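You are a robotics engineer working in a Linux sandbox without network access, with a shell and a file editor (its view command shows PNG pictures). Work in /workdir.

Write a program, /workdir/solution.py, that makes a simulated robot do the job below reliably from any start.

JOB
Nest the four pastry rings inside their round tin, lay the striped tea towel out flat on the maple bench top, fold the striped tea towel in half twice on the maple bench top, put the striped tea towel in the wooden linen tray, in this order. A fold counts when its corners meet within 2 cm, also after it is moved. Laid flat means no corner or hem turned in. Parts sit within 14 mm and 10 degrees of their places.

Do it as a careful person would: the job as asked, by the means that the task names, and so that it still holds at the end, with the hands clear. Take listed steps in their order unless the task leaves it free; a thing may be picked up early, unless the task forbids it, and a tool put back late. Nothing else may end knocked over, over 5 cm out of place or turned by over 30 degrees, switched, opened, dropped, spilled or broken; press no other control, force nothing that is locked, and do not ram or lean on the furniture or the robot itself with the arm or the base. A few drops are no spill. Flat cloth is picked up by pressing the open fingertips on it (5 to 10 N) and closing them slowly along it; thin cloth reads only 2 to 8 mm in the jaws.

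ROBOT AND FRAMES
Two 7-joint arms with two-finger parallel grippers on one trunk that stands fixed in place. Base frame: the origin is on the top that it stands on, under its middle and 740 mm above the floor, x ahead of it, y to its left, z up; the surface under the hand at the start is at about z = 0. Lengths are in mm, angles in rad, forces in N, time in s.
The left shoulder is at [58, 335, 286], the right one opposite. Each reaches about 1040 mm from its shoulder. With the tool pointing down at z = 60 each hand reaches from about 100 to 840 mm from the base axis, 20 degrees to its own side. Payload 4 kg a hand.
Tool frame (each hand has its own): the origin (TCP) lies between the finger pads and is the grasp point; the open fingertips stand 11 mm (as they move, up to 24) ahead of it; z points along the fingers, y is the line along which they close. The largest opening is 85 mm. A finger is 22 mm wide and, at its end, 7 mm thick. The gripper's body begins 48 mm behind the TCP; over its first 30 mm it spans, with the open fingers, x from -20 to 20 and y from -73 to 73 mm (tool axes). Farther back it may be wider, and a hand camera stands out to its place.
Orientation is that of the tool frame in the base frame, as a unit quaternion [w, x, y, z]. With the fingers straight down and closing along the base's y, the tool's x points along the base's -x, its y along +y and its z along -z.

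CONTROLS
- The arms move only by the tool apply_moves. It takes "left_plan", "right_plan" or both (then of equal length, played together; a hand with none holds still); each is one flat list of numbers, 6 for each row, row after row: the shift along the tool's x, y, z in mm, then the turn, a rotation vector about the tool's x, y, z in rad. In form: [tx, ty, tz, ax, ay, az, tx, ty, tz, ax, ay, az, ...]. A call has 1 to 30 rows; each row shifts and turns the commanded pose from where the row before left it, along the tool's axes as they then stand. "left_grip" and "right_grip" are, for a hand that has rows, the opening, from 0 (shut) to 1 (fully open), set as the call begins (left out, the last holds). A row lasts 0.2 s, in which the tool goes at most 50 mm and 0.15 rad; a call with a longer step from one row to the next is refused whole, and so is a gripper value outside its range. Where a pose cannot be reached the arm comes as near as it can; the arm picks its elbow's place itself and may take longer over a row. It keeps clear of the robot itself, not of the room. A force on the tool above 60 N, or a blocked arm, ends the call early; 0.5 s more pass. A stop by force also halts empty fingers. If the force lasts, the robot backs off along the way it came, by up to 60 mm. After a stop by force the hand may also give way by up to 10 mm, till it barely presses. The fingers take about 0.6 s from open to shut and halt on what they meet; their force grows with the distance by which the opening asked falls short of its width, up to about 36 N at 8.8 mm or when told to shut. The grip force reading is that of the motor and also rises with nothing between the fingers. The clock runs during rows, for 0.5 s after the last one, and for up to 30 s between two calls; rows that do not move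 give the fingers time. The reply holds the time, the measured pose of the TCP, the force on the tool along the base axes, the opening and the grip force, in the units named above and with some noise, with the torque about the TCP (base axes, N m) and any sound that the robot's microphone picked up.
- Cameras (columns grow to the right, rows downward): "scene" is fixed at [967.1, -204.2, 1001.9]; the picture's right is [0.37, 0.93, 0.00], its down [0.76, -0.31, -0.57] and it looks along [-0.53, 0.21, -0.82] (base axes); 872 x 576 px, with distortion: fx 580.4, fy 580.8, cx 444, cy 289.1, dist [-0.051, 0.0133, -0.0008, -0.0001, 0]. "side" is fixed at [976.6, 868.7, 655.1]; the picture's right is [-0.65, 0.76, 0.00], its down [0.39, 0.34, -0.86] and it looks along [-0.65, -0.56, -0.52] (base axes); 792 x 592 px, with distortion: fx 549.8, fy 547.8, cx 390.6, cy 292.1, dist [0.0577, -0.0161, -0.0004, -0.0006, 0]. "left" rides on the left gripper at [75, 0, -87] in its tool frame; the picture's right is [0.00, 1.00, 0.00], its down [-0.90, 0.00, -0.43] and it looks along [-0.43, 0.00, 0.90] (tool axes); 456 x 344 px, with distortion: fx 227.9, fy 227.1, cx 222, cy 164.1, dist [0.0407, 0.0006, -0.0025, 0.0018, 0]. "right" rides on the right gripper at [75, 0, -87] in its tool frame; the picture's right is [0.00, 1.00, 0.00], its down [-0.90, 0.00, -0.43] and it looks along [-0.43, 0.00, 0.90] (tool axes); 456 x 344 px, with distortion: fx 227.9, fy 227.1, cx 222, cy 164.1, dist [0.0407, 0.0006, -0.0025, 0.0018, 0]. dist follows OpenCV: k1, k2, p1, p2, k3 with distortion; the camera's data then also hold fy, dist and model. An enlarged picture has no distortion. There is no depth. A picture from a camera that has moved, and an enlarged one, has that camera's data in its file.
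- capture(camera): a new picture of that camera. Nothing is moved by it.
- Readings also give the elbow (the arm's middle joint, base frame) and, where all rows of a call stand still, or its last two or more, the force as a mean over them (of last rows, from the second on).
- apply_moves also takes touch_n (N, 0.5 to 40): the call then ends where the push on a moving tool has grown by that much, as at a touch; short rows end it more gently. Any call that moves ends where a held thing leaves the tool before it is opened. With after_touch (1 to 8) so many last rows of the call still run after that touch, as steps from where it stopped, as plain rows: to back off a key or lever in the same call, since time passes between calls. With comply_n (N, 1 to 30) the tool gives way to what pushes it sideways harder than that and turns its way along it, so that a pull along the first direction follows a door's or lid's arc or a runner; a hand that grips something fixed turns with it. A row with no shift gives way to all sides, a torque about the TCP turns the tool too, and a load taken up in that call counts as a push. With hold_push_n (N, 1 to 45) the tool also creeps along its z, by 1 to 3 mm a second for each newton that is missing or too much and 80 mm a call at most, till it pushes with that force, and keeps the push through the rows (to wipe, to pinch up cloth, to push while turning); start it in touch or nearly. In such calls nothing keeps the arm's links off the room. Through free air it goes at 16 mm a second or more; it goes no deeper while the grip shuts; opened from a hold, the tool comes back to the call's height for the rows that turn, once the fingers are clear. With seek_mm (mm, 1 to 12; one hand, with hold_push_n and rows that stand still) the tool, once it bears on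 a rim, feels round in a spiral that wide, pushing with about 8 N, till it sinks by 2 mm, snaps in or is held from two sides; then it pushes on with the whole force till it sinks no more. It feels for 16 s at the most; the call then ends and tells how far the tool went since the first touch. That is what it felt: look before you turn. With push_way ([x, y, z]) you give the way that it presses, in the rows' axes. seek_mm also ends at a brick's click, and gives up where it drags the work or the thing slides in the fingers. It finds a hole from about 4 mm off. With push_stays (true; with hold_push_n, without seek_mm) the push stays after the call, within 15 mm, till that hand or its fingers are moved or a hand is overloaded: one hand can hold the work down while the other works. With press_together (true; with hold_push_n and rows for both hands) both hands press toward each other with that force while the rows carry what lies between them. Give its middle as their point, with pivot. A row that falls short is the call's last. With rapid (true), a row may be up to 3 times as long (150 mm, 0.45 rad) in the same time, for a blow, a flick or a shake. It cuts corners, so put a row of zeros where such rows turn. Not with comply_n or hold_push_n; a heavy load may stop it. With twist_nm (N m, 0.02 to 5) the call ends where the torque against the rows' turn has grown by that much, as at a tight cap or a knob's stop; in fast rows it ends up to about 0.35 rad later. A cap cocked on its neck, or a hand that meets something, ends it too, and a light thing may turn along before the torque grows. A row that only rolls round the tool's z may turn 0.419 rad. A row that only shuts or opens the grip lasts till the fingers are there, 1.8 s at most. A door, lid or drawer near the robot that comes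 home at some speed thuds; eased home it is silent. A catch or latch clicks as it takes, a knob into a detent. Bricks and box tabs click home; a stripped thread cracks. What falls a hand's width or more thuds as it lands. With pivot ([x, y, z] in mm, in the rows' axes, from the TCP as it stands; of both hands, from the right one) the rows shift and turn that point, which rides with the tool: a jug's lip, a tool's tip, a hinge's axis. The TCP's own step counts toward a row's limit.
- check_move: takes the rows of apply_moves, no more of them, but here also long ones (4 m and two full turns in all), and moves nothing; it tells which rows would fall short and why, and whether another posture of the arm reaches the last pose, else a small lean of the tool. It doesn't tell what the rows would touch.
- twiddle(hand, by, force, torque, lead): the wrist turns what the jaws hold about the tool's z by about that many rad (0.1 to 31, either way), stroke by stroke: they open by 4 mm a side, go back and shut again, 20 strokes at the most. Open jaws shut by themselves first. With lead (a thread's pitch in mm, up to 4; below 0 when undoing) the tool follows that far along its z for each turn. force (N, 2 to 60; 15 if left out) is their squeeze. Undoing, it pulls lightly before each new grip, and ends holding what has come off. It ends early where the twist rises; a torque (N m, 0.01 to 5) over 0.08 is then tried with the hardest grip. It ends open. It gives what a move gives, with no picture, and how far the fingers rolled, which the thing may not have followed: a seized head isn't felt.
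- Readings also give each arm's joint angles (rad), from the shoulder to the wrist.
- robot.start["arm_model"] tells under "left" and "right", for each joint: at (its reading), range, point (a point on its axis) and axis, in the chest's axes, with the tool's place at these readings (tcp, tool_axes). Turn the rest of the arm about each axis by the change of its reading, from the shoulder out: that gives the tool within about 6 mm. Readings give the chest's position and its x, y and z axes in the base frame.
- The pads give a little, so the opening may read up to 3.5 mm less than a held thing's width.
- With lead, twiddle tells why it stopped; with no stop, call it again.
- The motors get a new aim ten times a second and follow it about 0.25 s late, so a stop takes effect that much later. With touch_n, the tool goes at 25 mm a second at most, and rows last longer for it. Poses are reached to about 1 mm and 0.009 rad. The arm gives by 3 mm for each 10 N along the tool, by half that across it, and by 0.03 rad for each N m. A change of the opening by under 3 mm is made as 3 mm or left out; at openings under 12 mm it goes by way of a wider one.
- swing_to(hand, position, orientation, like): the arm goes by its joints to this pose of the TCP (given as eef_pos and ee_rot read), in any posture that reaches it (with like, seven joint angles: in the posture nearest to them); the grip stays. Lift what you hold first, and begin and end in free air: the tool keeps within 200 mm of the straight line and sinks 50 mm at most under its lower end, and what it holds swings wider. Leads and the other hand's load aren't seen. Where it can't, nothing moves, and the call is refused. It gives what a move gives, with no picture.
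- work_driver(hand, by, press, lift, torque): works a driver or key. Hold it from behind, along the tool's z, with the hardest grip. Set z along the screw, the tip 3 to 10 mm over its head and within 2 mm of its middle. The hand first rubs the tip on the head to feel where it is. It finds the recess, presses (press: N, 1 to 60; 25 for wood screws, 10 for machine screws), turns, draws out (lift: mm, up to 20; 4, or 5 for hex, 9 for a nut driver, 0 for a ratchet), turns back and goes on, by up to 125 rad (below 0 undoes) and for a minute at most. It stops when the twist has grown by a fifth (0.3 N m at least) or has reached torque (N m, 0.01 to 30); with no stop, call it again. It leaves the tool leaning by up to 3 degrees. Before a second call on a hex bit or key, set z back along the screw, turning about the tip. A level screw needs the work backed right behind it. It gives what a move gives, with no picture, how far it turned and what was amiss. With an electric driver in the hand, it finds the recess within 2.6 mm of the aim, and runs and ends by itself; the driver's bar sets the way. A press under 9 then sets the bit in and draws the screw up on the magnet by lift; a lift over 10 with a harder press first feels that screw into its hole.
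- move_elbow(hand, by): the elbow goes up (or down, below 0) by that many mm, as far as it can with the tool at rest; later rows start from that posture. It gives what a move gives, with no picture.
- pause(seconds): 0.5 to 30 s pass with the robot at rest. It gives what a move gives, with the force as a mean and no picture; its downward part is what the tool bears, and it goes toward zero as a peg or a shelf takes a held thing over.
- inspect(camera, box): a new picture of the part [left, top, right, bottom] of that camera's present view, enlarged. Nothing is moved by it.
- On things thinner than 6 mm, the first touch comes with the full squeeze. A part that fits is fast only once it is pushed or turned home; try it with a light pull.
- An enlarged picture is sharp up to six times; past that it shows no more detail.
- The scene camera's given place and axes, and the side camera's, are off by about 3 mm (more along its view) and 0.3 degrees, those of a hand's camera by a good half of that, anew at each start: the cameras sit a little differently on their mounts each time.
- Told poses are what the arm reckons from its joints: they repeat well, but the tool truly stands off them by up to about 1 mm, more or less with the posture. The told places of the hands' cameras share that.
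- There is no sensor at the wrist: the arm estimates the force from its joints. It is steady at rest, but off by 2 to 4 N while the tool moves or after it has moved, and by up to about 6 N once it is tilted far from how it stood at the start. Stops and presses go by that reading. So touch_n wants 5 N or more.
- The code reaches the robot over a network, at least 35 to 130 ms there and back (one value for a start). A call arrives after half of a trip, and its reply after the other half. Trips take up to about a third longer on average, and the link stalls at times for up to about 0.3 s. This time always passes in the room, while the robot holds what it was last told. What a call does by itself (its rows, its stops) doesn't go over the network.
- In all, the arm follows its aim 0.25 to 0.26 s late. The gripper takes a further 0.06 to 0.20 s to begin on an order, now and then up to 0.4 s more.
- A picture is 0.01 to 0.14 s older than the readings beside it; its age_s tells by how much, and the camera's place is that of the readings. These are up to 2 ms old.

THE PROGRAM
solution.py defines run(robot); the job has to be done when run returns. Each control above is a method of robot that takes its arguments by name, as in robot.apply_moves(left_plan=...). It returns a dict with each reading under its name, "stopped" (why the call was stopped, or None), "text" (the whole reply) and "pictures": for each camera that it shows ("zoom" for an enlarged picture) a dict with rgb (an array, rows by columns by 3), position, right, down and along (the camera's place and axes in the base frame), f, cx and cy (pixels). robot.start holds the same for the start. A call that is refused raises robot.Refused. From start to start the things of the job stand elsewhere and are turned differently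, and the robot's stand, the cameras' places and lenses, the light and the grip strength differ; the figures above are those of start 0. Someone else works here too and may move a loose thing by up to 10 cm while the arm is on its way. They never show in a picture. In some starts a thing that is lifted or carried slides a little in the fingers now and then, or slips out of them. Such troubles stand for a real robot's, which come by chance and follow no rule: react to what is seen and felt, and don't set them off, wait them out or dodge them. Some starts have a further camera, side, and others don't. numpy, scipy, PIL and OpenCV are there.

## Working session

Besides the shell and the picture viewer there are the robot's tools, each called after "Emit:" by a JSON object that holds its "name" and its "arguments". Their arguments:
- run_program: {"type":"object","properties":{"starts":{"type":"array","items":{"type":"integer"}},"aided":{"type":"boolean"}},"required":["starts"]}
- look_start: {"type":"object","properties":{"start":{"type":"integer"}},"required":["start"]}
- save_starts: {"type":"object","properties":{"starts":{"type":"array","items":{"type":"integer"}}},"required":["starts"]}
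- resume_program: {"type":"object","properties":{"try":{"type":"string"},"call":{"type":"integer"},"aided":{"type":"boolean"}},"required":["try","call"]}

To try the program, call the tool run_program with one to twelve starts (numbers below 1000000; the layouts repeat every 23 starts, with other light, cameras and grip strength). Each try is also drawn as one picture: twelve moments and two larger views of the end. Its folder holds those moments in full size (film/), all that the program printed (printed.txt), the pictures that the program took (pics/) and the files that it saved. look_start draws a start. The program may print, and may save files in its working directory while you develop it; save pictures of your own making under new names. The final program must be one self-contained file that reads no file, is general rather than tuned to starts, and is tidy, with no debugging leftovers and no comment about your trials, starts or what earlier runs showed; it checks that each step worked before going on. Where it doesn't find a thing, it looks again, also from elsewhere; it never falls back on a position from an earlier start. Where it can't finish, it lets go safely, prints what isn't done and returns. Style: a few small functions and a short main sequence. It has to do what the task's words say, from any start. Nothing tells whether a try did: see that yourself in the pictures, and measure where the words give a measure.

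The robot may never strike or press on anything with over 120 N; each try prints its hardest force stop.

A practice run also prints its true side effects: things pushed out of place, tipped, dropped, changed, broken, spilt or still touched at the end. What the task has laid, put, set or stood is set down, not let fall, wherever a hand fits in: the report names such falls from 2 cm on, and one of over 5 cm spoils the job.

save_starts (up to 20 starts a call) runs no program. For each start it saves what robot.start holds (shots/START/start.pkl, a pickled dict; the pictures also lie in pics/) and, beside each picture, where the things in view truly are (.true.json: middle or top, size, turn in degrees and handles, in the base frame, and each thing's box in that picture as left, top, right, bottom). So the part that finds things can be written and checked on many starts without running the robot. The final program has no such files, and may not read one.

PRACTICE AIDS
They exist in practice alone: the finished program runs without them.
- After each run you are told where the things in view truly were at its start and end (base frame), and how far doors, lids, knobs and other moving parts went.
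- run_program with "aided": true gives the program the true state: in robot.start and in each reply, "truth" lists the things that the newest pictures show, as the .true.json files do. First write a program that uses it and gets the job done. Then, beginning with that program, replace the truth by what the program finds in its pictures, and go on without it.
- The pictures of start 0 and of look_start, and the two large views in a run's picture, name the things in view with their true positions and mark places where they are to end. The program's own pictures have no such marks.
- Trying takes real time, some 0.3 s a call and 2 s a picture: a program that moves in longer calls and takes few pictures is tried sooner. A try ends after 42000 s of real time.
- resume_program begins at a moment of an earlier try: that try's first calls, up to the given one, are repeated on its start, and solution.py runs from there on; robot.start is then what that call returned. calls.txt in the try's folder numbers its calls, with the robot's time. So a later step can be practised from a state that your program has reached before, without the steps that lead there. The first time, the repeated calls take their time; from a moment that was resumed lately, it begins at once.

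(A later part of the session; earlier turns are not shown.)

```bash
cd /workdir; cat src/50_towel.py
```

```text
# ---------------------------------------------------------------- handling cloth

Pinch = namedtuple("Pinch", "opening force thinnest thickest")  # with the openings that tell of a good hold

CORNER_PINCHES = (Pinch(56, 8, 1.75, 7), Pinch(62, 10, 1.4, 7))
SHEET_PINCH, DOUBLED_PINCH, CREASE_PINCH = Pinch(42, 8, 1.4, 7), Pinch(70, 14, 2.2, 10), Pinch(80, 14, 4, 14)
CORNER_INSET = 42


def level_lean(hand, at, yaw):
    """The lean that the arm needs at a place on the bench, taken so that both fingertips stay level."""
    out = at - SHOULDERS[hand][:2]
    share = heading(yaw) @ unit(out)
    return heading(yaw) * least_lean(norm(out), 0) / np.copysign(max(abs(share), 0.5), share)


def press(bot, spots, opening, force):
    """Set the open fingertips on the cloth and press; spots give each hand's place and yaw."""
    bot.follow({hand: [fingertips(hand, at, 80, yaw, opening),
                       fingertips(hand, at, 14, yaw, opening, level_lean(hand, at, yaw))]
                for hand, (at, yaw) in spots.items()}, grips=dict.fromkeys(spots, opening))
    bot.grip(dict.fromkeys(spots, opening), 7, hold_push_n=force)


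def work_fingers(bot, stills, first, last, force):
    """Close or open the fingers slowly along the cloth; each hand's `still` points to a finger that stays put."""
    openings = np.linspace(first, last, 1 + max(5, int(np.ceil(abs(first - last) / 9.5))))
    for before, after in zip(openings, openings[1:]):
        bot.shift({hand: at_height(still, 0) * (before - after) / 2 for hand, still in stills.items()},
                  grips=dict.fromkeys(stills, after), hold_push_n=force)


def pinch(bot, spots, kind, still=(0, 0)):
    """Push up a ridge between the fingers and take it; gives the hands without a good hold."""
    hands = list(spots)
    press(bot, spots, kind.opening, kind.force)
    work_fingers(bot, dict.fromkeys(hands, still), kind.opening, max(kind.thickest, 9), kind.force)
    bot.shift(dict.fromkeys(hands, 5 * UP))
    bot.grip(dict.fromkeys(hands, 0))
    for _ in range(2):
        jammed = [hand for hand in hands if bot.opening(hand) > kind.thickest]
        if jammed:
            bot.grip({hand: bot.opening(hand) + 5 for hand in jammed})
            bot.grip(dict.fromkeys(jammed, 0))
    bot.shift(dict.fromkeys(hands, 20 * UP))
    return [hand for hand in hands if not bot.holds(hand) or bot.opening(hand) < kind.thinnest]


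def pinch_corners(bot, corners, inset=CORNER_INSET):
    """Take corners, each given with its direction into the cloth; the fingers close along that."""
    for deeper, kind in zip((0, 12), CORNER_PINCHES):
        empty = pinch(bot, {hand: (tip + (inset + deeper) * inward, bearing(inward) - SIDE[hand] * np.pi / 2)
                            for hand, (tip, inward) in corners.items()}, kind)
        corners = {hand: corners[hand] for hand in empty}
        if not corners:
            return
    raise Trouble("the fingers did not get hold of a corner of the towel")


def carry(bot, hold, way, step=48, rest=0, lean=None):
    """Move hands as one through places, heights and turns; the hold gives each hand's offset and yaw."""
    bot.follow({hand: [fingertips(hand, at + rotated(offset, turn), z, yaw + turn, 0, lean) for at, z, turn in way]
                for hand, (offset, yaw) in hold.items()}, step, rest=rest)
    if not all(map(bot.holds, hold)):
        raise Trouble("the towel slipped out of the fingers")


def release(bot, hands, opening=40):
    bot.grip(dict.fromkeys(hands, opening))
    bot.shift({hand: -70 * bot.pose(hand).axes[:, 2] for hand in hands}, 25)


def abreast(span, splay=0.0):
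    """The hold of hands side by side, turned so that the cloth leads off forward (splay above 0) or backward."""
    return {hand: (np.array([0, SIDE[hand] * span / 2]), -np.pi + SIDE[hand] * splay) for hand in HANDS}


def spots_of(hold, at, turn=0.0):
    return {hand: (at + rotated(offset, turn), yaw + turn) for hand, (offset, yaw) in hold.items()}


def stretch(bot, at, z, splay, least, most):
    """Draw the hands apart until the cloth between them is taut; gives their span."""
    def span():
        return norm(tips_of(bot.pose("left")) - tips_of(bot.pose("right")))

    carry(bot, abreast(min(span() - 10, least), splay), [(at, z, 0)])
    stopped = bot.shift({hand: [0, SIDE[hand] * (most - span()) / 2, 0] for hand in HANDS}, 3.5, touch_n=6)
    if stopped and "as much as was asked" not in stopped:
        raise Trouble(stopped)
    return span() - 6


def slide_cloth(bot, span, start, goal, widen):
    """Press on cloth with both hands and slide it from one place and turn to another, smoothing it sideways."""
    press(bot, spots_of(abreast(span), *start), 40, 8)
    bot.send(bot.route({hand: [fingertips(hand, at, tips_of(bot.pose(hand), 40)[2], yaw, 40, level_lean(hand, at, yaw))]
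                        for hand, (at, yaw) in spots_of(abreast(span + widen), *goal).items()}, 8), hold_push_n=8)
    bot.shift(dict.fromkeys(HANDS, 8 * UP))
    release(bot, HANDS, 50)


def see_towel(bot, hand, at, distance=480, size=(400, 640), z=2, others=None):
    """The towel from above; the view widens and moves on if it isn't there."""
    others = [other for other in HANDS if other != hand] if others is None else others
    for aside in (0, 150, -150):
        cloth = find_cloth(look_down(bot, hand, np.add(at, (0, aside)), distance, size, others), z)
        if cloth:
            return cloth
        distance, size = 520, (500, 800)
    raise Trouble("the towel is nowhere to be seen")


def set_cloth_down(bot, y):
    """Lower what the hands still hold onto the free stretch of the bench, and let go of it."""
    for _ in range(2):
        tips = {hand: tips_of(bot.pose(hand)) for hand in HANDS if bot.holds(hand)}
        if tips:
            with suppress(Trouble):
                bot.park([hand for hand in HANDS if hand not in tips])
            middle = np.mean(list(tips.values()), 0)
            hold = {hand: (0.95 * (tips[hand] - middle)[:2], lean_and_yaw(hand, bot.pose(hand))[1]) for hand in tips}
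            with suppress(Trouble):
                carry(bot, hold, [(middle[:2], max(middle[2], 240), 0), ((340, y), 240, 0), ((470, y), 25, 0)], 35)
                release(bot, hold)
    for hand in filter(bot.holds, HANDS):
        with suppress(Trouble):
            bot.feel(hand, (25 - tips_of(bot.pose(hand))[2]) * UP, 5)
        release(bot, [hand])
    with suppress(Trouble):
        bot.park(HANDS)


# ---------------------------------------------------------------- spreading the towel

FLAT_X = BENCH_FRONT - 16 - TOWEL_SHORT / 2  # the middle of the flat towel


def trail(bot, holder, y):
    """Let the towel hang from one hand and draw it across the bench; gives its tail, which is always a corner."""
    hold, side, tips = {holder: (np.zeros(2), -np.pi)}, SIDE[holder], tips_of(bot.pose(holder))
    end = np.array([400, y + 215 * side])
    carry(bot, hold, [(tips[:2], max(tips[2], 120), 0), ((430, y + 30 * side), 330, 0)])
    for lower in (0, 130, 230):
        way = [((x, y + aside * side), z - lower, 0)
               for x, aside, z in ((420, -185, 555), (410, -30, 420), (400, 120, 310), (400, 215, 290))]
        carry(bot, hold, way[:1], rest=3)
        carry(bot, hold, way[1:], rest=1)
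        cloth = find_cloth(look_down(bot, OTHER[holder], (410, y - 110 * side), 300, (260, 300)), 2)
        if cloth and norm(cloth.outline - end).max() > 200:
            tip, inward = cloth_tip(cloth, norm(cloth.outline - end))
            return tip, unit(inward + unit(end - tip))
        bot.park([OTHER[holder]])
    raise Trouble("the towel hangs in a bundle")


def take_diagonal(bot, y):
    """Pass the towel from hand to hand by its tail until the hands hold opposite corners; gives their span."""
    holder = next(filter(bot.holds, HANDS))
    try:
        for _ in range(4):
            if bot.holds(OTHER[holder]):
                release(bot, [OTHER[holder]])
            bot.park([OTHER[holder]])
            pinch_corners(bot, {OTHER[holder]: trail(bot, holder, y)}, CORNER_INSET - 4)
            span = stretch(bot, (360, y - 10), 320, 0, 380, 490)
            if span > 395:
                return span
            holder = OTHER[holder]
        raise Trouble("the towel stays tangled")
    except Trouble:
        set_cloth_down(bot, y)
        raise


def take_long_hem(bot, span, y):
    """Lay the towel down as two flaps behind its diagonal, and move one hand on to the upper flap's corner."""
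    hold = abreast(span - 14)
    carry(bot, hold, [((260, y - 10), 315, 0)], rest=4)
    carry(bot, hold, [((x, y - 10), z, 0) for x, z in ((290, 240), (430, 120), (530, 50))], 35)
    overlap = np.array([450, y - 10])
    flaps = find_cloth(bot.look("scene", at_height(rect_outline(Rect(overlap, 0, (300, 400))), 10)), 10)
    hand = "left" if flaps and np.prod(stripe_direction(flaps, overlap, 55)) < 0 else "right"
    carry(bot, {hand: hold[hand]}, [((530, y - 10 - 20 * SIDE[hand]), 25, 0)])
    release(bot, [hand])
    cloth = see_towel(bot, hand, (370, y - 10 + 60 * SIDE[hand]), 400, (340, 400), others=())
    pinch_corners(bot, {hand: cloth_tip(cloth, cloth.outline @ unit([-1, 0.35 * SIDE[hand]]))})


def lay_inward(bot, y):
    """Draw the towel in over the bench's edge, which smooths its far part, and set the held corners down."""
    hold = abreast(stretch(bot, (420, y), 330, np.pi / 4, 350, 430), np.pi / 4)
    carry(bot, hold, [((620, y), 320, 0)], rest=2)
    carry(bot, hold, [((x, y), z, 0) for x, z in ((610, 180), (450, 60), (315, 40), (325, 9))], 35)
    bot.grip(dict.fromkeys(HANDS, 0), 4, hold_push_n=8)
    work_fingers(bot, {hand: heading(-SIDE[hand] * np.pi / 4) for hand in HANDS}, 4, 62, 8)
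    bot.shift(dict.fromkeys(HANDS, 70 * UP))


def corner_of(sheet, k):
    corner = sheet.corners[k]
    return corner, unit(unit(sheet.hems[k] - corner) + unit(sheet.hems[k - 1] - corner))


def lay_outward(bot, sheet, y):
    """Lift the towel by its far corners and draw it outward until they hang free beyond the bench's edge."""
    pinch_corners(bot, {"left": corner_of(sheet, 0), "right": corner_of(sheet, 3)})
    hold = abreast(stretch(bot, (420, y), 330, -np.pi / 4, 350, 430), -np.pi / 4)
    carry(bot, hold, [((250, y), 345, 0)], rest=3)
    carry(bot, hold, [((x, y), z, 0) for x, z in ((270, 285), (420, 140), (540, 50), (BENCH_FRONT + 25, 8))], 35)
    release(bot, HANDS)


def draw_into_place(bot, sheet, y):
    near, turn = sheet.corners[1:3].mean(0), bearing(sheet.corners[1] - sheet.corners[2]) - np.pi / 2
    slide_cloth(bot, 320, (near + 32 * heading(turn), turn), (np.array([FLAT_X - TOWEL_SHORT / 2 + 32, y]), 0), 8)


def smooth_corner(bot, sheet, k):
    """Stroke a pleat out of a corner by opening the fingers over it."""
    hand, (corner, inward), missing = HANDS[k // 2], corner_of(sheet, k), min(sheet.missing[k], 22)
    press(bot, {hand: (corner + (missing + 33) * inward, easy_yaw(hand, corner, bearing(inward) + np.pi / 2))}, 36, 7)
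    work_fingers(bot, {hand: inward}, 36, 52 + missing, 7)
    bot.shift({hand: 60 * UP})


def lies_open(cloth, sheet):
    """Whether the towel lies as one sheet, with its length across the bench."""
    return (cloth_area(cloth) > 0.58 * TOWEL_LONG * TOWEL_SHORT and side_lengths(sheet)[1::2].min() > 390
            and abs(stripe_direction(cloth, sheet.hems.mean(0), 100)[1]) > 0.9)


def lies_square(sheet, size, slack):
    return sheet.missing.max() < slack and np.abs(side_lengths(sheet) - np.tile(size, 2)).max() < slack + 3


def spread_towel(bot, y):
    """Gives the towel once it lies flat in its place."""
    draws, relays, strokes = 2, 1, 1
    while bot.has_time():
        if any(map(bot.holds, HANDS)):
            take_long_hem(bot, take_diagonal(bot, y), y)
            lay_inward(bot, y)
            draws, relays, strokes = 2, 2, 0
        cloth = see_towel(bot, "left", (FLAT_X, y))
        sheet = fit_sheet(cloth)
        is_open, is_flat = lies_open(cloth, sheet), lies_square(sheet, (TOWEL_SHORT, TOWEL_LONG), 10)
        overhangs = np.any((sheet.corners[[0, 3], 0] > BENCH_FRONT - 3) & (side_lengths(sheet)[::2] < TOWEL_SHORT - 6))
        if is_open and draws and (overhangs or is_flat and norm(sheet.hems.mean(0) - (FLAT_X, y)) > 30):
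            draw_into_place(bot, sheet, y)
            draws -= 1
        elif is_open and is_flat:
            return sheet
        elif is_open and strokes and sheet.missing.max() > 8:
            smooth_corner(bot, sheet, np.argmax(sheet.missing))
            strokes -= 1
        elif is_open and relays and sheet.missing[[0, 3]].max() < 18:
            lay_outward(bot, sheet, y)
            draws, relays, strokes = 2, relays - 1, 1
        else:
            pinch_corners(bot, {"left": free_corner(cloth, y)})
    raise Trouble("the towel would not lie flat")


# ---------------------------------------------------------------- folding the towel

DOUBLED_SIZE, FOLDED_SIZE = (TOWEL_SHORT + 3, TOWEL_LONG / 2), (TOWEL_SHORT / 2 + 2, TOWEL_LONG / 2 + 3)


def hold_along(a, b, insets):
    """The middle between the left hand near a and the right one near b, and their hold on a ridge that joins them."""
    a, b, yaw = a + insets[0] * unit(b - a), b + insets[1] * unit(a - b), bearing(a - b) - np.pi
    return (a + b) / 2, {"left": ((a - b) / 2, yaw), "right": ((b - a) / 2, yaw)}


def lay_doubled(bot, hold, length, ridge, way, turn, floor=0, run_up=35, slant=0):
    """Lower cloth that hangs from a ridge, drawing it along until the ridge is at its place, and let go.

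    Fingers that slant back along the cloth bend it less, so that its layers end level with each other."""
    start, low = ridge - way * (length + run_up), floor + 9 + 18 * slant
    lean = -slant * way if slant else None
    carry(bot, hold, [(start, floor + length + 20, turn)], 35, 4, lean)
    carry(bot, hold, [(start + 10 * way, floor + length, turn), (ridge - 25 * way, max(floor + 22, low + 5), turn),
                      (ridge, low, turn)], 25, 0, lean)
    bot.grip(dict.fromkeys(hold, 24))
    bot.follow({hand: [fingertips(hand, ridge + rotated(offset, turn) + 55 * np.sin(slant) * way, z, yaw + turn, 24, lean)
                       for z, lean in ((low + 55 * np.cos(slant), -0.75 * slant * way if slant else None), (120, None))]
                for hand, (offset, yaw) in hold.items()}, 25)


def fold(bot, ends, insets, kind, length, middle, direction, slant=0):
    """Lift the towel by the line between two hems' middles and lay it down doubled."""
    at, hold = hold_along(*ends, insets)
    if pinch(bot, spots_of(hold, at), kind):
        raise Trouble("the fingers did not get hold of the towel's middle")
    carry(bot, hold, [(at, 0.7 * length, 0)], 30)
    way, turn = heading(direction), (direction - bearing(ends[0] - ends[1])) % np.pi - np.pi / 2
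    taken = (kind.opening - SHEET_PINCH.opening) / 2
    lay_doubled(bot, hold, length - taken, middle + way * (length / 2 - 10 - taken), way, turn, slant=slant)


def fold_across(bot, sheet, y):
    middle = np.array([FLAT_X, y])
    fold(bot, sheet.hems[[3, 1]], (18, 18), SHEET_PINCH, TOWEL_LONG / 2, middle, np.pi / 2)
    sheet = fit_sheet(see_towel(bot, "left", middle, 480, (400, 340), 5))
    if not lies_square(sheet, DOUBLED_SIZE, 12):
        raise Trouble("the corners of the first fold do not meet")
    return sheet


def fold_along(bot, sheet, y):
    middle = np.array([290, y + 10])
    fold(bot, sheet.hems[[0, 2]], (24, 26), DOUBLED_PINCH, TOWEL_SHORT / 2, middle, -0.17, 1.05)
    sheet = fit_sheet(see_towel(bot, "left", middle, 350, (280, 360), 7))
    if not lies_square(sheet, FOLDED_SIZE, 14):
        raise Trouble("the corners of the second fold do not meet")
    return sheet


# ---------------------------------------------------------------- the towel into the tray

def take_crease(bot, sheet):
    """Push the folded edge up against a finger that rests on the towel, so that no layer slides, and take it."""
    at, hold = hold_along(sheet.corners[0], sheet.corners[3], (26, 26))
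    inward = across(unit(sheet.corners[0] - sheet.corners[3]))
    at = at + (CREASE_PINCH.opening / 2 - 8) * inward
    if pinch(bot, spots_of(hold, at), CREASE_PINCH, inward):
        raise Trouble("the fingers did not get hold of the folded towel")
    return at + (CREASE_PINCH.opening - CREASE_PINCH.thickest) / 2 * inward, hold, inward


def move_folded(bot, sheet, middle, direction, floor, high):
    at, hold, inward = take_crease(bot, sheet)
    length, way, turn = TOWEL_SHORT / 2 - CREASE_PINCH.opening + 28, heading(direction), direction - bearing(-inward)
    ridge = middle + way * (length - 12 - TOWEL_SHORT / 4)
    over, start = at + 0.7 * length * inward, ridge - way * (length + 15)
    carry(bot, hold, [(at + 0.45 * length * inward, 0.6 * length, 0)]
          + [(over + (start - over) * t, length + high + 20, turn * t) for t in np.linspace(0, 1, 5)], 30)
    lay_doubled(bot, hold, length, ridge, way, turn, floor, 15)


def lay_in_tray(bot, sheet, tray):
    move_folded(bot, sheet, tray.at, tray.angle - np.pi / 2, TRAY_FLOOR, TRAY_HEIGHT)
    bot.park(["left"])
    for _ in range(4):
        tray = measure_tray(bot)
        sheet = fit_sheet(see_towel(bot, "right", tray.at, 400, (340, 340), TRAY_FLOOR + 7))
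        middle, turn = sheet.hems.mean(0), bearing(sheet.hems[3] - sheet.hems[1]) - np.pi / 2
        direction = tray.angle - np.pi / 2
        if not lies_square(sheet, FOLDED_SIZE[::-1], 30):
            pinch(bot, {"right": (middle, turn - np.pi / 2)}, SHEET_PINCH)
            raise Trouble("the towel did not stay folded in the tray")
        if norm(middle - tray.at) < 8 and abs(turn - direction) < 0.09:
            return
        lead = np.copysign(35, (tray.at - middle) @ heading(direction))
        slide_cloth(bot, 156, (middle + lead * heading(turn), turn), (tray.at + lead * heading(direction), direction), 0)
    raise Trouble("the towel would not lie in the middle of the tray")


def put_towel_away(bot, bench):
    for tries_left in reversed(range(12)):
        try:
            if not bench.has_room:
                set_cloth_down(bot, bench.folding_y)
                bench.make_room()
            sheet = spread_towel(bot, bench.middle)
            sheet = fold_across(bot, sheet, bench.folding_y)
            sheet = fold_along(bot, sheet, bench.folding_y)
            return lay_in_tray(bot, sheet, bench.bring_tray())
        except Trouble as trouble:
            if not (tries_left and bot.has_time()):
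                set_cloth_down(bot, bench.folding_y)
                raise
            print("Beginning again with the towel:", trouble)
```

```bash
cd /workdir; cat src/10_head.py src/27_cloth.py src/30_robot.py
```

```text
"""Nest four pastry rings in their tin, then spread a tea towel, fold it twice and lay it in the tray.

Lengths are in mm and angles in rad, in the robot's base frame.
"""
from collections import namedtuple
from contextlib import suppress
from itertools import product, repeat, takewhile

import cv2
import numpy as np
from scipy import ndimage
from scipy.optimize import least_squares, minimize
from scipy.spatial.transform import Rotation

RINGS = {"red": 30, "yellow": 40, "green": 50, "blue": 60}  # diameters, in the order of nesting
RING_HEIGHT = 28
RIM_INSET = 1.6  # from a ring's outside to the middle of its fluted edge
TIN_DIAMETER, TIN_HEIGHT, TIN_FLOOR = 72, 14, 2.5
BOARD_SIZE, BOARD_HEIGHT = (270, 190), 10
TRAY_SIZE, TRAY_HEIGHT, TRAY_FLOOR = (320, 260), 30, 6
TOWEL_LONG, TOWEL_SHORT = 470, 330
BENCH_FRONT = 577
HANDS = ("left", "right")
UP = np.array([0.0, 0.0, 1.0])

Pose = namedtuple("Pose", "at axes")
Round = namedtuple("Round", "at axis")  # a ring's middle, or the middle of the tin's rim
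Rect = namedtuple("Rect", "at angle size")  # size[0] lies along the angle


class Trouble(Exception):
    """A step did not go as it should."""


# ---------------------------------------------------------------- geometry

def norm(v):
    return np.linalg.norm(v, axis=-1)


def unit(v):
    return np.asarray(v, float) / max(norm(v), 1e-9)


def heading(angle):
    return np.array([np.cos(angle), np.sin(angle)])


def bearing(v):
    return np.arctan2(v[1], v[0])


def across(v):
    return np.array([-v[1], v[0]])


def rotated(v, angle):
    return np.cos(angle) * np.asarray(v) + np.sin(angle) * across(v)


def at_height(xy, z):
    xy = np.asarray(xy, float)[..., :2]
    return np.concatenate([xy, np.full(xy.shape[:-1] + (1,), float(z))], -1)


def turned(vector):
    return Rotation.from_rotvec(vector).as_matrix()


def turn_onto(a, b):
    """The smallest rotation that takes direction a to direction b."""
    normal = np.cross(a, b)
    return turned(unit(normal) * np.arctan2(norm(normal), a @ b))


def tilt(axis):
    return np.arccos(min(abs(axis[2]), 1.0))


def downward(yaw=0.0, pitch=0.0):
    """Tool axes with the fingers down; at yaw 0 they close along y, with the camera toward the robot."""
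    return turned(UP * yaw) @ np.diag([-1.0, 1.0, -1.0]) @ turned([0, pitch, 0])


def circle(centre, axis, radius, count=60):
    angles = np.arange(count) * 2 * np.pi / count
    return centre + radius * at_height(heading(angles).T, 0) @ turn_onto(UP, axis).T


def ball(centre, radius):
    return np.concatenate([circle(centre, axis, radius, 16) for axis in np.eye(3)])


def rect_axes(rect):
    return np.array([heading(rect.angle), across(heading(rect.angle))])


def rect_corners(rect):
    signs = np.array([[1, 1], [-1, 1], [-1, -1], [1, -1]])
    return rect.at + (signs * rect.size / 2) @ rect_axes(rect)


def rect_outline(rect, count=30):
    corners = rect_corners(rect)
    return np.linspace(corners, np.roll(corners, -1, 0), count, endpoint=False).reshape(-1, 2)


def outside_by(rect, points):
    """How far points lie outside a rectangle; below 0 inside it."""
    beyond = np.abs((np.asarray(points)[..., :2] - rect.at) @ rect_axes(rect).T) - np.array(rect.size) / 2
    return norm(np.maximum(beyond, 0)) + np.minimum(beyond.max(-1), 0)




Cloth = namedtuple("Cloth", "plan mask outline")
Sheet = namedtuple("Sheet", "corners hems missing")  # from the far left corner and the left hem on, anticlockwise


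def find_cloth(picture, z):
    plan = Plan([picture], (110, -620), (BENCH_FRONT, 560), z, 1.5)
    mask = towel_mask(plan)
    if mask.sum() * plan.step ** 2 < 4000:
        return None
    contour = max(cv2.findContours(mask.astype(np.uint8), cv2.RETR_EXTERNAL, cv2.CHAIN_APPROX_NONE)[0], key=len)[:, 0]
    return Cloth(plan, mask, plan.points[contour[:, 1], contour[:, 0]])


def cloth_area(cloth):
    return cloth.mask.sum() * cloth.plan.step ** 2


def cloth_near(cloth, at, radius):
    points = cloth.plan.points[cloth.mask]
    return points[norm(points - at) < radius]


def cloth_tip(cloth, score):
    """The outline's point with the highest score, and the direction from it into the cloth."""
    tip = cloth.outline[np.argmax(score)]
    return tip, unit(cloth_near(cloth, tip, 60).mean(0) - tip)


def free_corner(cloth, y):
    """The point of a heap, in easy reach of the left hand, that sticks out farthest and is most like a square corner."""
    filled = cv2.filter2D(cloth.mask.astype(np.float32), -1, disc(30 / cloth.plan.step).astype(np.float32))
    share = cloth.plan.read(filled, cloth.outline) / disc(30 / cloth.plan.step).sum()
    awkward = (np.abs(norm(cloth.outline - SHOULDERS["left"][:2]) - 480) > 240) | (cloth.outline[:, 0] > BENCH_FRONT - 4)
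    awkward |= np.abs(cloth.outline[:, 1] - y) > TOWEL_LONG / 2 + 40
    out = norm(cloth.outline - cloth.plan.points[cloth.mask].mean(0))
    return cloth_tip(cloth, out - 300 * np.abs(share - 0.25) - 200 * awkward)


def hem_line(outline, a, b, first, last):
    """A point on, and the direction of, the outline along the given stretch of the way from a to b."""
    along, aside = ((outline - a) @ np.array([unit(b - a), across(unit(b - a))]).T).T
    points = outline[(along > first) & (along < last) & (np.abs(aside) < 50)]
    if len(points) < 8:
        return a, unit(b - a)
    line = cv2.fitLine(points.astype(np.float32), cv2.DIST_L1, 0, 0.01, 0.01).ravel().astype(float)
    return line[2:], line[:2]


def crossing(one, other):
    return one[0] + one[1] * ((other[0] - one[0]) @ across(other[1])) / (one[1] @ across(other[1]) + 1e-9)


def fit_sheet(cloth):
    """Cloth as a four-sided sheet: where its hems would meet, their middles, and how much of each corner is missing."""
    outline = cloth.outline
    angle = (np.radians(cv2.minAreaRect(outline.astype(np.float32))[2]) + np.pi / 4) % (np.pi / 2) - np.pi / 4
    corners = [outline[np.argmax(outline @ heading(angle + np.pi / 4 + k * np.pi / 2))] for k in range(4)]
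    for _ in range(2):
        corners = [crossing(*(hem_line(outline, a, b, 25, 0.45 * norm(b - a)) for b in (corners[k - 1], corners[k - 3])))
                   for k, a in enumerate(corners)]
    hems = [crossing(hem_line(outline, a, b, 0.35 * norm(b - a), 0.65 * norm(b - a)), ((a + b) / 2, across(unit(b - a))))
            for a, b in zip(corners, corners[1:] + corners)]
    return Sheet(np.array(corners), np.array(hems), np.array([norm(outline - corner).min() for corner in corners]))


def side_lengths(sheet):
    return norm(sheet.corners - sheet.hems) + norm(np.roll(sheet.corners, -1, 0) - sheet.hems)


def stripe_direction(cloth, at, radius):
    """The way the stripes run around a place."""
    blue = cv2.GaussianBlur(cloth.plan.masks["blue"].astype(np.float32), (0, 0), 2)
    slopes = np.stack(np.gradient(blue), -1)[norm(cloth.plan.points - at) < radius]
    return np.linalg.eigh(slopes.T @ slopes)[1][:, 0]


# ---------------------------------------------------------------- the robot

SHOULDERS = {"left": np.array([60.0, 330.0, 286.0]), "right": np.array([60.0, -330.0, 286.0])}
CAMERA_IN_TOOL = np.array([75.0, 0.0, -87.0])
SIDE = {"left": 1, "right": -1}
OTHER = {"left": "right", "right": "left"}
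PARKED = {"left": np.array([300.0, 640.0, 330.0]), "right": np.array([400.0, -440.0, 330.0])}
MAX_OPENING = 85
TRAVEL_HEIGHT = 120
PATIENCE = 1800  # seconds after which a step that went wrong is not begun again


def tip_length(opening):
    """How far the fingertips stand ahead of the TCP."""
    return np.sqrt(57 ** 2 - (opening / 2 - 5.5) ** 2) - 32.7


def hand_boxes(opening):
    """The hand as boxes in the tool frame, each with its low and high corner: four of the fingers, body, camera."""
    tip, gap = tip_length(opening), opening / 2
    finger = [([-11, gap, tip - 20], [11, gap + 9, tip]), ([-19, 0.6 * gap, -50], [19, gap + 31, tip - 27])]
    mirrored = [([a[0], -b[1], a[2]], [b[0], -a[1], b[2]]) for a, b in finger]
    return np.array(finger + mirrored + [([-38, -45, -220], [38, 45, -65]), (CAMERA_IN_TOOL - 20, CAMERA_IN_TOOL + 20)])


def clearance(pose, opening, obstacles):
    """The least distance from the hand at this pose to any of these points."""
    local = ((obstacles - pose.at) @ pose.axes)[:, None]
    low, high = hand_boxes(opening).transpose(1, 0, 2)
    beyond = np.maximum(low - local, local - high)
    return (norm(np.maximum(beyond, 0)) + np.minimum(beyond.max(-1), 0)).min(initial=1e3)


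def easy_yaw(hand, at, yaw=None, period=np.pi):
    """The yaw in the middle of the wrist's range at a place, or the equivalent of a yaw that is nearest to it."""
    middle = bearing(at[:2] - SHOULDERS[hand][:2]) - np.pi
    return middle if yaw is None else middle + (yaw - middle + period / 2) % period - period / 2


def leaning(lean, yaw):
    """Tool axes at a yaw, leant over by a level rotation vector."""
    return turned(lean) @ downward(yaw)


def least_lean(radius, z):
    """How far the fingers should point away from the shoulder here, so that the elbow stays ahead of it if it can."""
    upper, fore, hand = 421, 314, 336
    costs = {}
    for lean in np.arange(-40, 60) / 50:
        wrist = np.array([radius - hand * np.sin(lean), z + hand * np.cos(lean) - SHOULDERS["left"][2]])
        span = norm(wrist)
        if 262 < span < 712:
            upper_rise = bearing(wrist) + np.arccos((span ** 2 + upper ** 2 - fore ** 2) / (2 * span * upper))
            fore_rise = bearing(wrist) - np.arccos((span ** 2 + fore ** 2 - upper ** 2) / (2 * span * fore))
            if fore_rise + np.pi / 2 - lean < 1.98:
                costs[lean] = abs(lean) + 5 * max(upper_rise - 1.48, 0)
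    if not costs:
        raise Trouble("a place is out of reach")
    return min(costs, key=costs.get)


def fingertips(hand, at, z, yaw, opening=0, lean=None):
    """The pose that has the fingertips at this place; with no lean given, as upright as the arm allows."""
    out = np.asarray(at, float)[:2] - SHOULDERS[hand][:2]
    middle = easy_yaw(hand, np.asarray(at, float))
    yaw = middle + np.clip((yaw - middle + np.pi) % (2 * np.pi) - np.pi, -2.9, 2.9)
    lean = least_lean(norm(out), z) * unit(out) if lean is None else lean
    axes = leaning(-at_height(across(lean), 0), yaw)
    return Pose(at_height(at, z) - tip_length(opening) * axes[:, 2], axes)


def parked(hand):
    return Pose(PARKED[hand], downward(easy_yaw(hand, PARKED[hand])))


def tips_of(pose, opening=0):
    return pose.at + tip_length(opening) * pose.axes[:, 2]


def lean_and_yaw(hand, pose):
    lean = turn_onto(-UP, pose.axes[:, 2])
    yaw = bearing(-(lean.T @ pose.axes)[:, 0])
    return Rotation.from_matrix(lean).as_rotvec(), easy_yaw(hand, pose.at, yaw, 2 * np.pi)


def between(hand, a, b, count):
    """Poses along the straight way from a to b, with the wrist turning the way that its range allows."""
    (lean_a, yaw_a), (lean_b, yaw_b) = lean_and_yaw(hand, a), lean_and_yaw(hand, b)
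    return [Pose(a.at + (b.at - a.at) * t, leaning(lean_a + (lean_b - lean_a) * t, yaw_a + (yaw_b - yaw_a) * t))
            for t in np.arange(1, count + 1) / count]


def row_count(hand, a, b, step):
    (lean_a, yaw_a), (lean_b, yaw_b) = lean_and_yaw(hand, a), lean_and_yaw(hand, b)
    turn = norm(lean_b - lean_a) + abs(yaw_b - yaw_a)
    return int(np.ceil(max(norm(b.at - a.at) / step, turn / 0.145, 1e-3)))


def hands_apart(a, b):
    """The least distance between the two hands' axes, from the grippers' bodies up to the wrists."""
    one, other = (pose.at - np.linspace(50, 312, 10)[:, None] * pose.axes[:, 2] for pose in (a, b))
    return norm(one[:, None] - other).min()


def as_rows(poses):
    return [float(value) for a, b in zip(poses, poses[1:])
            for value in (*a.axes.T @ (b.at - a.at), *Rotation.from_matrix(a.axes.T @ b.axes).as_rotvec())]


def shifted(pose, shift):
    return Pose(pose.at + shift, pose.axes)


def view_pose(target, distance, yaw):
    """The upright hand pose whose camera has the target in the middle of the view that the fingers leave free."""
    axes = downward(yaw)
    return Pose(target - axes @ (distance * unit([-0.19, 0, 1]) + CAMERA_IN_TOOL), axes)


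def mount_error(picture, pose):
    """How far a hand camera sits from its told place, in the tool frame, by where it sees the open fingers' edges."""
    field = edge_distance(morph(tints(picture["rgb"], picture["wood"])[0] < -0.85, cv2.MORPH_OPEN, 2))
    edges = np.concatenate([np.linspace([7.5, 42.6, 11], [-4.5, 42.6, 11], 8),
                            np.linspace([-10.5, 42.6, 5], [-10.5, 42.6, -13], 8)])
    edges, error = np.concatenate([edges, edges * [1, -1, 1]]), np.zeros(3)
    for softness in (7, 1):
        fit = least_squares(lambda e: sample(field, project(picture, pose.at + (edges - e) @ pose.axes.T), 30),
                            error, loss="cauchy", f_scale=softness)
        error = fit.x
    return error if np.mean(np.abs(fit.fun) < 1.5) > 0.8 else np.zeros(3)


class Bot:
    """The robot's controls in terms of poses in the base frame."""

    def __init__(self, robot):
        self.robot, self.readings, self.wood, self.mounts = robot, robot.start, {}, {}

    def pose(self, hand):
        w, x, y, z = self.readings[hand + "_ee_rot"]
        return Pose(np.array(self.readings[hand + "_eef_pos"], float), Rotation.from_quat([x, y, z, w]).as_matrix())

    def opening(self, hand):
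        return self.readings[hand + "_grip_width"]

    def has_time(self):
        return self.readings["t"] < PATIENCE

    def holds(self, hand):
        return self.readings[hand + "_grasp_force"] > 5 and self.opening(hand) > 0.8

    def send(self, paths, grips=None, **options):
        """Play lists of poses, one row from each to the next; gives the reason if that was stopped."""
        options.update({hand + "_grip": min(opening / MAX_OPENING, 1.0) for hand, opening in (grips or {}).items()})
        for first in range(0, len(next(iter(paths.values()))) - 1, 30):
            plans = {hand + "_plan": as_rows(path[first:first + 31]) for hand, path in paths.items()}
            try:
                self.readings = self.robot.apply_moves(**plans, **options)
            except self.robot.Refused as refusal:
                raise Trouble(f"a move was refused: {refusal}") from refusal
            if self.readings["stopped"]:
                return self.readings["stopped"]
        return None

    def route(self, ways, step, rest=0):
        """Rows through lists of waypoints, which the hands pass at the same moments."""
        paths = {hand: [self.pose(hand)] for hand in ways}
        for goals in zip(*ways.values()):
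            count = max(row_count(hand, paths[hand][-1], goal, step) for hand, goal in zip(ways, goals))
            for hand, goal in zip(ways, goals):
                paths[hand] += between(hand, paths[hand][-1], goal, count)
        return {hand: path + path[-1:] * rest for hand, path in paths.items()}

    def follow(self, ways, step=48, grips=None, rest=0):
        paths = self.route(ways, step, rest)
        gaps = [hands_apart(*poses) for poses in zip(*(paths.get(hand, repeat(self.pose(hand))) for hand in HANDS))]
        if min(gaps) < min(125, gaps[0] - 5):
            raise Trouble("the hands would come too near each other")
        stopped = self.send(paths, grips)
        if stopped:
            raise Trouble(stopped)
        for hand, way in ways.items():
            if norm(self.pose(hand).at - way[-1].at) > 15:
                raise Trouble(f"the {hand} hand did not get to its goal")

    def move(self, hand, *way, step=48, grip=None, rest=0):
        self.follow({hand: way}, step, None if grip is None else {hand: grip}, rest)

    def feel(self, hand, shift, step):
        """Move slowly until the tool meets something; tells whether it did."""
        stopped = self.shift({hand: shift}, step, touch_n=6)
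        if stopped and "as much as was asked" not in stopped:
            raise Trouble(stopped)
        return bool(stopped)

    def grip(self, grips, rows=1, **options):
        self.send({hand: [self.pose(hand)] * (rows + 1) for hand in grips}, grips, **options)

    def shift(self, shifts, step=48, **options):
        return self.send(self.route({hand: [shifted(self.pose(hand), shift)] for hand, shift in shifts.items()}, step),
                         **options)

    def rise(self, hands, z):
        low = [hand for hand in hands if self.pose(hand).at[2] < z]
        if low:
            self.follow({hand: [Pose(at_height(self.pose(hand).at, z), self.pose(hand).axes)] for hand in low})

    def park(self, hands):
        """Raise the hands and take them to their own sides, out of the fixed camera's view of the work."""
        if hands:
            self.rise(hands, TRAVEL_HEIGHT)
            self.unwind(hands)
            self.follow({hand: [parked(hand)] for hand in hands}, grips=dict.fromkeys(hands, MAX_OPENING))

    def unwind(self, hands):
        """Swing arms whose upper joints have wound round against each other back into their usual posture."""
        for hand in hands:
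            if abs(self.readings[hand + "_joint angles"][2]) > 1.3:
                self.rise([hand], 250)
                at, axes = parked(hand)
                x, y, z, w = Rotation.from_matrix(axes).as_quat().tolist()
                usual = [-SIDE[hand] * float(bearing(at - SHOULDERS[hand])), 0.2, 0, 1.5, 0, 1.4, 0]
                with suppress(self.robot.Refused):
                    self.readings = self.robot.swing_to(hand=hand, position=at.tolist(), orientation=[w, x, y, z],
                                                        like=usual)

    def calibrate(self):
        """Have each hand's camera look at its own fingertips against the bare back of the bench."""
        places = {"left": np.array([280.0, 330.0, 220.0]), "right": np.array([240.0, -140.0, 200.0])}
        self.follow({hand: [Pose(at, downward(-np.pi))] for hand, at in places.items()},
                    grips={hand: MAX_OPENING for hand in HANDS}, rest=2)
        for hand in HANDS:
            pose = self.pose(hand)
            tips = pose.at + np.array(list(product((-25, 25), (-55, 55), [11]))) @ pose.axes.T
            self.mounts[hand] = mount_error(self.look(hand, tips), pose)
        self.park(HANDS)

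    def look(self, camera, around=None):
        """A picture, enlarged to what holds these points, with the wood's colour and where no robot is in the way."""
        if around is None or camera not in self.wood:
            picture = self.annotate(self.robot.capture(camera=camera)["pictures"][camera], camera)
            if around is None:
                return picture
        pixels = project(self.camera_now(camera), around)
        size = self.robot.start["pictures"][camera]["rgb"].shape[1::-1]
        low, high = np.clip(pixels.min(0), 0, np.subtract(size, 30)), np.clip(pixels.max(0), 30, size)
        box = [int(v) for v in (*low, *np.maximum(high, low + 30))]
        return self.annotate(self.robot.inspect(camera=camera, box=box)["pictures"]["zoom"], camera)

    def camera_now(self, camera):
        picture = dict(self.robot.start["pictures"][camera])
        if camera in HANDS:
            then, now = Bot(self.robot).pose(camera), self.pose(camera)
            turn = now.axes @ then.axes.T
            picture.update({axis: turn @ picture[axis] for axis in ("right", "down", "along")},
                           position=now.at + turn @ (picture["position"] - then.at))
        return picture

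    def annotate(self, picture, camera):
        if camera in self.mounts:
            picture = dict(picture, position=picture["position"] + self.pose(camera).axes @ self.mounts[camera])
        picture = dict(picture, clear=(~self.own_body(picture, camera)).astype(np.float32))
        if camera not in self.wood:
            pixels = project(picture, np.array(list(product(range(120, 560, 6), range(-120, 400, 6), [0]))))
            columns, rows = pixels[sample(picture["clear"], pixels) > 0.99].astype(int).T
            rgb = picture["rgb"][rows, columns].astype(np.float32)
            warmth = rgb[:, 0] / (rgb[:, 2] + 1)
            self.wood[camera] = np.median(rgb[warmth > 0.85 * np.percentile(warmth, 70)], 0)
        return dict(picture, wood=self.wood[camera])

    def own_body(self, picture, camera):
        """The pixels that the robot's hands and arms cover."""
        parts = []
        for hand in HANDS:
            pose, shoulder = self.pose(hand), SHOULDERS[hand]
            boxes = hand_boxes(self.opening(hand)) + np.array([[-1.5], [1.5]])
            parts += [pose.at + np.array(list(product(*box.T))) @ pose.axes.T
                      for box in (boxes[:4] if hand == camera else boxes)]
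            joints = [at_height(shoulder, 0), shoulder, np.array(self.readings[hand + "_elbow"], float),
                      pose.at - 310 * pose.axes[:, 2], pose.at - 190 * pose.axes[:, 2]]
            for a, b in list(zip(joints, joints[1:]))[:1 if hand == camera else None]:
                parts.append(np.concatenate([circle(end, unit(b - a), 58, 12) for end in np.linspace(a, b, 8)]))
        parts.append(np.concatenate([circle(z * UP, UP, 60, 12) for z in (0, 120)]))
        covered = np.zeros(picture["rgb"].shape[:2], bool)
        for points in parts:
            ahead = (points - picture["position"]) @ picture["along"] > 0.55 * norm(points - picture["position"])
            covered |= hull_mask(covered.shape, project(picture, points[ahead]))
        return covered
```

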